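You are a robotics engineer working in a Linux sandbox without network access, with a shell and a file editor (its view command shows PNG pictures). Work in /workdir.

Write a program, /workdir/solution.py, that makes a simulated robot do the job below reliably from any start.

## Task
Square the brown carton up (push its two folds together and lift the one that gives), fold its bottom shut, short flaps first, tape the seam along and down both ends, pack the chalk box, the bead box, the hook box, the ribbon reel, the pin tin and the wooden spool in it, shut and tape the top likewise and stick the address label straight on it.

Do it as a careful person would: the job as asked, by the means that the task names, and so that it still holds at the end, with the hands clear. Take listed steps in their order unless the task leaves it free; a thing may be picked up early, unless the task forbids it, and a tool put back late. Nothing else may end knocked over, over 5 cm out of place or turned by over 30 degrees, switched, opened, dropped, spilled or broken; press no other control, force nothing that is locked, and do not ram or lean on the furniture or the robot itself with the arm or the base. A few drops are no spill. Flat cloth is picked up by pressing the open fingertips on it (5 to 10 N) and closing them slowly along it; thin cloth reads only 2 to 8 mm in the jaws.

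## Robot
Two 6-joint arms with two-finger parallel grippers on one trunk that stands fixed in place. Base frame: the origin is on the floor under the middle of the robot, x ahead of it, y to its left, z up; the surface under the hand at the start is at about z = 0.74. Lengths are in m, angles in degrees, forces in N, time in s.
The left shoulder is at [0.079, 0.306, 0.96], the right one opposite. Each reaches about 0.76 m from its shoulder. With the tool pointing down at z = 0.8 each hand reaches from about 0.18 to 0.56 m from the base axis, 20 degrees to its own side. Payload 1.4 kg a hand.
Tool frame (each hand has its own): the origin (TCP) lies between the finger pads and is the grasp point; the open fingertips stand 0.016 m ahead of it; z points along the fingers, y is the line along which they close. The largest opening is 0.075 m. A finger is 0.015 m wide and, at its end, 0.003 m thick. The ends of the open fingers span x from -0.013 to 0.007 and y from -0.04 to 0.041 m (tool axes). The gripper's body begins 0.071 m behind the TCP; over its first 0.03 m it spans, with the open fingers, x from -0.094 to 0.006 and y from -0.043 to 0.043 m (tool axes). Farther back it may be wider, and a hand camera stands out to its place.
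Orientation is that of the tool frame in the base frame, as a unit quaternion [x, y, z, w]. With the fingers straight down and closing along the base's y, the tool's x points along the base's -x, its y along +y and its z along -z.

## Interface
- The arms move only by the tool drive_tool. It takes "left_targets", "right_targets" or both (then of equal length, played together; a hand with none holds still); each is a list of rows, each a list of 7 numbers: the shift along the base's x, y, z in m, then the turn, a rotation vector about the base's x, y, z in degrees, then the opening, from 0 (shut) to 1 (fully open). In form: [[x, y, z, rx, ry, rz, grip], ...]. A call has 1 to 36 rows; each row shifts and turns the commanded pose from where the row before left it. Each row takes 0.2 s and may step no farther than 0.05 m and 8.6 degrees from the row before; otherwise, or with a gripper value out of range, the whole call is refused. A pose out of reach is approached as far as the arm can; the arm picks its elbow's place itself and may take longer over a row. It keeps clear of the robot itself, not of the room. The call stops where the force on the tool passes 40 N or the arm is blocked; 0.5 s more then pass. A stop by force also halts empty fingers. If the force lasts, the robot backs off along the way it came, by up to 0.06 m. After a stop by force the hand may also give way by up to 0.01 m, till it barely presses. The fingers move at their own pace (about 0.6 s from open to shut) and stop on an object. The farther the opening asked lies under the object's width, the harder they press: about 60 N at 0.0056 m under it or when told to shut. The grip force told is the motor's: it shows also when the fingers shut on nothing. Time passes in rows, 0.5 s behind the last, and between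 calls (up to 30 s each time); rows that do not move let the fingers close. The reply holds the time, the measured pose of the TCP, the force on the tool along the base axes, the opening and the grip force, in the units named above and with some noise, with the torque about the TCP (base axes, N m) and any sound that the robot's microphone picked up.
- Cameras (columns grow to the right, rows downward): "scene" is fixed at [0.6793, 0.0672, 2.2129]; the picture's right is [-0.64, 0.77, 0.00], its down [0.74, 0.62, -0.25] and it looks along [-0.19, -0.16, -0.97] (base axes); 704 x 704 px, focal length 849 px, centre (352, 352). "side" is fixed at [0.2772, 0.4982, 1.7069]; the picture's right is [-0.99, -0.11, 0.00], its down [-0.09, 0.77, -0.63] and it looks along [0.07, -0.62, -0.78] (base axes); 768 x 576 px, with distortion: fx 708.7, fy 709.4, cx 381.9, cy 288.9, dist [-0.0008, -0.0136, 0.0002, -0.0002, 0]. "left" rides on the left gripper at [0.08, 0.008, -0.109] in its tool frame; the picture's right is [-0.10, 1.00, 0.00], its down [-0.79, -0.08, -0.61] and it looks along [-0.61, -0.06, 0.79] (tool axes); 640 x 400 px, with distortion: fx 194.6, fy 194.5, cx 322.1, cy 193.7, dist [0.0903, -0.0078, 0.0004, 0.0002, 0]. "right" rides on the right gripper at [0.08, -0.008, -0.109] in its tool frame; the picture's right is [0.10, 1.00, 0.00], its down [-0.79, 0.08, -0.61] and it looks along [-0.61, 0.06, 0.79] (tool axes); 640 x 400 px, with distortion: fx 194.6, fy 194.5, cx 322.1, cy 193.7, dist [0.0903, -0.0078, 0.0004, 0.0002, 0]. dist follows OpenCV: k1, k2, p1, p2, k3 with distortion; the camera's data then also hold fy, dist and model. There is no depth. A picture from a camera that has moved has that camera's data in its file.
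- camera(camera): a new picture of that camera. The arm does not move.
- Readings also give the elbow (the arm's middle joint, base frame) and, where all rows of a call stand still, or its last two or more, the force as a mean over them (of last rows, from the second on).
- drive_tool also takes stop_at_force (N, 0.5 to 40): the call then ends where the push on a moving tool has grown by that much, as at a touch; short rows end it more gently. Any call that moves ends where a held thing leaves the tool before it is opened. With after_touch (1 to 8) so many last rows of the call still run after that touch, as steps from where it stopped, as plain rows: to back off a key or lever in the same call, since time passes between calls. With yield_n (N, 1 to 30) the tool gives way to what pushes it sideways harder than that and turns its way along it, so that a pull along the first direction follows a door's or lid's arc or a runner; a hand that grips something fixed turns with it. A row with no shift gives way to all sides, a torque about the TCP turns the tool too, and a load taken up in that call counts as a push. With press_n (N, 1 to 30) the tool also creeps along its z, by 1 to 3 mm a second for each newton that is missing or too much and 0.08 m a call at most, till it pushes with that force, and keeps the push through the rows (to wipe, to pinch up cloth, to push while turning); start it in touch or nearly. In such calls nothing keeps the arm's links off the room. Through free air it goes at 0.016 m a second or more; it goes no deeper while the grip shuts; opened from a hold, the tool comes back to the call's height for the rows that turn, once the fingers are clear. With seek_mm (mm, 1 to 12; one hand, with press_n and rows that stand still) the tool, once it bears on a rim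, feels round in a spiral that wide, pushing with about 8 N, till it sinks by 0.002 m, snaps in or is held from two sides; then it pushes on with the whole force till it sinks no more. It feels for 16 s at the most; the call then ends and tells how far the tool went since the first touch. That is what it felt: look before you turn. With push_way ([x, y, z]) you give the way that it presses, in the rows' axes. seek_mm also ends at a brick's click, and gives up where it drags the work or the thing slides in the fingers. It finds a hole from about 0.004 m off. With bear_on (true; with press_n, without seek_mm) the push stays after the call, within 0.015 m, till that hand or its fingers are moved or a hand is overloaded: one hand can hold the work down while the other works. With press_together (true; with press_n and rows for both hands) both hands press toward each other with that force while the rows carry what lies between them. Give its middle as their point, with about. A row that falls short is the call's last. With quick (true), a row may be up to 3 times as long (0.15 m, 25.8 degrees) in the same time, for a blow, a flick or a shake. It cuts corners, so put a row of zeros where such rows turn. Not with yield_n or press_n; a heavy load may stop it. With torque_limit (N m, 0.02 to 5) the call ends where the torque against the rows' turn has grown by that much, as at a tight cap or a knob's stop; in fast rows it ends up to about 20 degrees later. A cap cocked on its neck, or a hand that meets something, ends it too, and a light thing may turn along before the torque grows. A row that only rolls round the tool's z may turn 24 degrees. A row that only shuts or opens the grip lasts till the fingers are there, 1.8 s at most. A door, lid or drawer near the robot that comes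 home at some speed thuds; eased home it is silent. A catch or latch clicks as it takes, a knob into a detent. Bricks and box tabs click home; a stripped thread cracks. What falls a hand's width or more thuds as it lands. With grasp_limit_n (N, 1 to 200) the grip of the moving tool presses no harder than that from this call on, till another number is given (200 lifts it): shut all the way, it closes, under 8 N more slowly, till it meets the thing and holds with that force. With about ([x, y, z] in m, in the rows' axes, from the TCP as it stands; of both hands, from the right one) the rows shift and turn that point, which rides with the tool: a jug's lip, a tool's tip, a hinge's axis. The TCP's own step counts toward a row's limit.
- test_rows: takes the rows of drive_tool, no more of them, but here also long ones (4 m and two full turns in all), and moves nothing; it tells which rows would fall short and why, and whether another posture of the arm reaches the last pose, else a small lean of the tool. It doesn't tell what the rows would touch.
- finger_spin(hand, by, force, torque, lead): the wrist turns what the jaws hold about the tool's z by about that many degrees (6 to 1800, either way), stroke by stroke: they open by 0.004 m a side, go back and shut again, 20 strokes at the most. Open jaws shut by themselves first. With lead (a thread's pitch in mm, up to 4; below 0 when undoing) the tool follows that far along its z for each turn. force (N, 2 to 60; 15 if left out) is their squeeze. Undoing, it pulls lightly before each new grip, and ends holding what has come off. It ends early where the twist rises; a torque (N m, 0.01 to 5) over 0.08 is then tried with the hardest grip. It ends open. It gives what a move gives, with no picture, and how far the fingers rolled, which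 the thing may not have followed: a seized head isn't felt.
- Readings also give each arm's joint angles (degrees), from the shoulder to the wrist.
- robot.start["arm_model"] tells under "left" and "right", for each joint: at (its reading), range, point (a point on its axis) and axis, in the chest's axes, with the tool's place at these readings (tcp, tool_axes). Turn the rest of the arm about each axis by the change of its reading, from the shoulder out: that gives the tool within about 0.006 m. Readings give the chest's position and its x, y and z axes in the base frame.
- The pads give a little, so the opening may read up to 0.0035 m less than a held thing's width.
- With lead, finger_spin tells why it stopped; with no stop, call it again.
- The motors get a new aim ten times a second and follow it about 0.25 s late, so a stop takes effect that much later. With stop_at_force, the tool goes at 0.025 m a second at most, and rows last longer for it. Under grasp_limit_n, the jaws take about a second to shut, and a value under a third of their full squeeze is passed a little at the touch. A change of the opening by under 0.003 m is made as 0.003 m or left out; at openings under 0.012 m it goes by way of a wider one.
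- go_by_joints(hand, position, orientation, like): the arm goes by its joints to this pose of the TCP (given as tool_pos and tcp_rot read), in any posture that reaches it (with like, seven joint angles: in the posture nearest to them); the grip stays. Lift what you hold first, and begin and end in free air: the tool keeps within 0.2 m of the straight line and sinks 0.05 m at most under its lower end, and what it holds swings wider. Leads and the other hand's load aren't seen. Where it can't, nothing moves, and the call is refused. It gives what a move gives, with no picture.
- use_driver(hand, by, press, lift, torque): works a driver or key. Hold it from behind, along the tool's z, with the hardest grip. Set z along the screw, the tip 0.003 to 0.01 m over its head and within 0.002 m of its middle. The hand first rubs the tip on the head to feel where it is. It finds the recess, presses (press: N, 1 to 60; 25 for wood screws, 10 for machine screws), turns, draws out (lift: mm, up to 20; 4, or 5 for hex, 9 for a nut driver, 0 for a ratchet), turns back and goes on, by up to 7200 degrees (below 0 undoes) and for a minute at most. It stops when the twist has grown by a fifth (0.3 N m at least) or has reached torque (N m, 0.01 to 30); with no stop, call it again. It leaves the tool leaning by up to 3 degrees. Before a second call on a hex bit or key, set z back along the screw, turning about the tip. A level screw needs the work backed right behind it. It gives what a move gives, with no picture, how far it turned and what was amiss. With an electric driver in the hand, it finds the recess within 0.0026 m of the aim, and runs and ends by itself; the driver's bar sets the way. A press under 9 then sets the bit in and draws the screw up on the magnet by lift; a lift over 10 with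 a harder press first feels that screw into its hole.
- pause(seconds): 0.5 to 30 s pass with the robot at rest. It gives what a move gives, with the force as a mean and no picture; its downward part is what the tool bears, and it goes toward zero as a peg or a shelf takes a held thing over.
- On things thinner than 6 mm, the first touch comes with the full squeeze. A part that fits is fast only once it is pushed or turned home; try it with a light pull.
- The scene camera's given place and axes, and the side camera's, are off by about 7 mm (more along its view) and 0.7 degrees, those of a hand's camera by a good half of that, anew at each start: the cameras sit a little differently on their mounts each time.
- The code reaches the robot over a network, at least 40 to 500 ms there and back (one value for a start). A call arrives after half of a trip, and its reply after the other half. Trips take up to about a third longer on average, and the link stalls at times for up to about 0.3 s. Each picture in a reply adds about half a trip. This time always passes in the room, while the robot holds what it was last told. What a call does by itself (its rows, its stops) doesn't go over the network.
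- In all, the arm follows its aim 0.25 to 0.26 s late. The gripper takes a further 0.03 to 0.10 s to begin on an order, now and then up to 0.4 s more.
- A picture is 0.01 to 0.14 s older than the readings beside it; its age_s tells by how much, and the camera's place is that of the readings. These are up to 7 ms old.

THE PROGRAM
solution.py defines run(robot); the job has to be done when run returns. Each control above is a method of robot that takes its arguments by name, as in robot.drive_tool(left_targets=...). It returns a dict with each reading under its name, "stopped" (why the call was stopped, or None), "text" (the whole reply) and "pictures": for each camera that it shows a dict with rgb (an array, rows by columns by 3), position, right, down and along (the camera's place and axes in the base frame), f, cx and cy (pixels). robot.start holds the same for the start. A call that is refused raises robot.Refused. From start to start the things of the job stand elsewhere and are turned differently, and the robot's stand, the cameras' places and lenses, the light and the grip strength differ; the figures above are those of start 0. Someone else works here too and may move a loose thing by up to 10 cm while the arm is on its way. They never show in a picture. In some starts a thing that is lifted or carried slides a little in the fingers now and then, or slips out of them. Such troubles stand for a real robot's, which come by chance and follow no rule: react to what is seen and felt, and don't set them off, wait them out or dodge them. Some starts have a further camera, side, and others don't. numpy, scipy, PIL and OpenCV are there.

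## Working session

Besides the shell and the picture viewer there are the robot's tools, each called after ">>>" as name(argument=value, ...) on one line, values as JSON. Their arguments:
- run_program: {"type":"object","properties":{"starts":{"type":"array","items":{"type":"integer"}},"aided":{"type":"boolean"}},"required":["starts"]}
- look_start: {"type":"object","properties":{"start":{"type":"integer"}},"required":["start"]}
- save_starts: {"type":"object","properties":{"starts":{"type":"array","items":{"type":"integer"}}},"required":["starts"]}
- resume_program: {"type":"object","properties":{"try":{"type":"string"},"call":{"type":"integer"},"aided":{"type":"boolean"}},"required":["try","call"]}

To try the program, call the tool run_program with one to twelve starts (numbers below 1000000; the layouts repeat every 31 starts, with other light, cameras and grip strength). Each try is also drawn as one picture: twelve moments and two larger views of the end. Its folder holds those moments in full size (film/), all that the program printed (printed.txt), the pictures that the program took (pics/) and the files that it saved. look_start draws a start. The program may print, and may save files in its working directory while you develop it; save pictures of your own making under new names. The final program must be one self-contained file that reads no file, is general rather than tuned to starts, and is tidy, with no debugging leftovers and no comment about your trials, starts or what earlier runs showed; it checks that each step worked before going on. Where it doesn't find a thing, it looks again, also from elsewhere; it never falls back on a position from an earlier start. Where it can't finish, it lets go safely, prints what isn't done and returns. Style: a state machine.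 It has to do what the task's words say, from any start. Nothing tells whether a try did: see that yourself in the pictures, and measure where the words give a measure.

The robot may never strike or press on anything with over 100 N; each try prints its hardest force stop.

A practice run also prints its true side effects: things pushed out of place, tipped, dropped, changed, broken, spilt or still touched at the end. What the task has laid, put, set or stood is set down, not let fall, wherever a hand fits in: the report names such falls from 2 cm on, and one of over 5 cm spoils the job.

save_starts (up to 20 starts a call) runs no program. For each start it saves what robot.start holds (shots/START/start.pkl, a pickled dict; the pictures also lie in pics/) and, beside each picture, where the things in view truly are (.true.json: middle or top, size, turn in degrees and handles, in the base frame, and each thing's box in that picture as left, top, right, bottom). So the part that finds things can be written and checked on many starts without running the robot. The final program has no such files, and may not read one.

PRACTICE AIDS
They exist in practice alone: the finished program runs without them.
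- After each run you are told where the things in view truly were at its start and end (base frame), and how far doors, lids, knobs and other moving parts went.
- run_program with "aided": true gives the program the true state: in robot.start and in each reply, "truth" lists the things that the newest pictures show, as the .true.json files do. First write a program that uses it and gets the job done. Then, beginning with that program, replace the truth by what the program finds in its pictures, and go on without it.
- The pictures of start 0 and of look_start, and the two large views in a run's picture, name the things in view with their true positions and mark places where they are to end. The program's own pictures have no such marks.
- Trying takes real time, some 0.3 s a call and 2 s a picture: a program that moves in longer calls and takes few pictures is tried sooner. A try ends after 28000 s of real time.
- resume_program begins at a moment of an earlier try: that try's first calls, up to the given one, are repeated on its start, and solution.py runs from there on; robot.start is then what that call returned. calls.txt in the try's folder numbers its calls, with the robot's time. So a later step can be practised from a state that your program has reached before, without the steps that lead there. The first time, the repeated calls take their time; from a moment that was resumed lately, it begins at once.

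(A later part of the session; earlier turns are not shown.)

View /workdir/v/a.png

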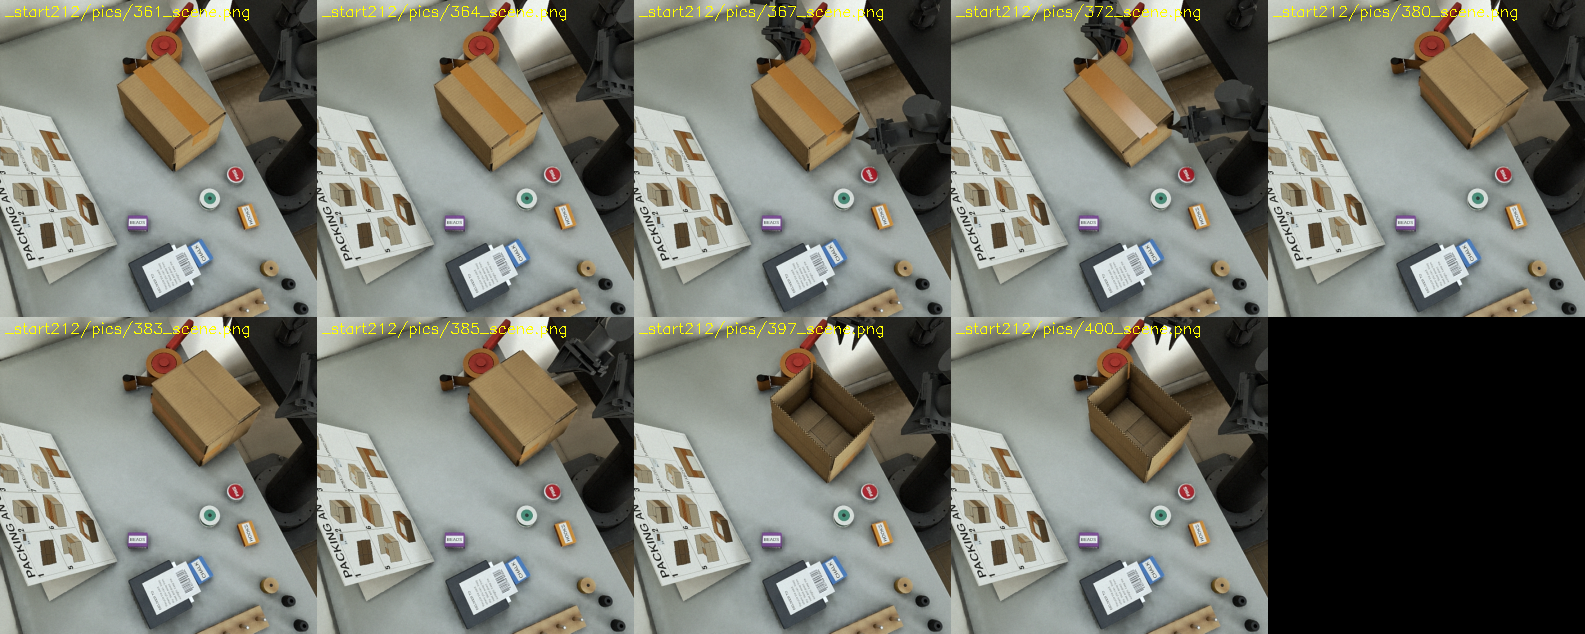

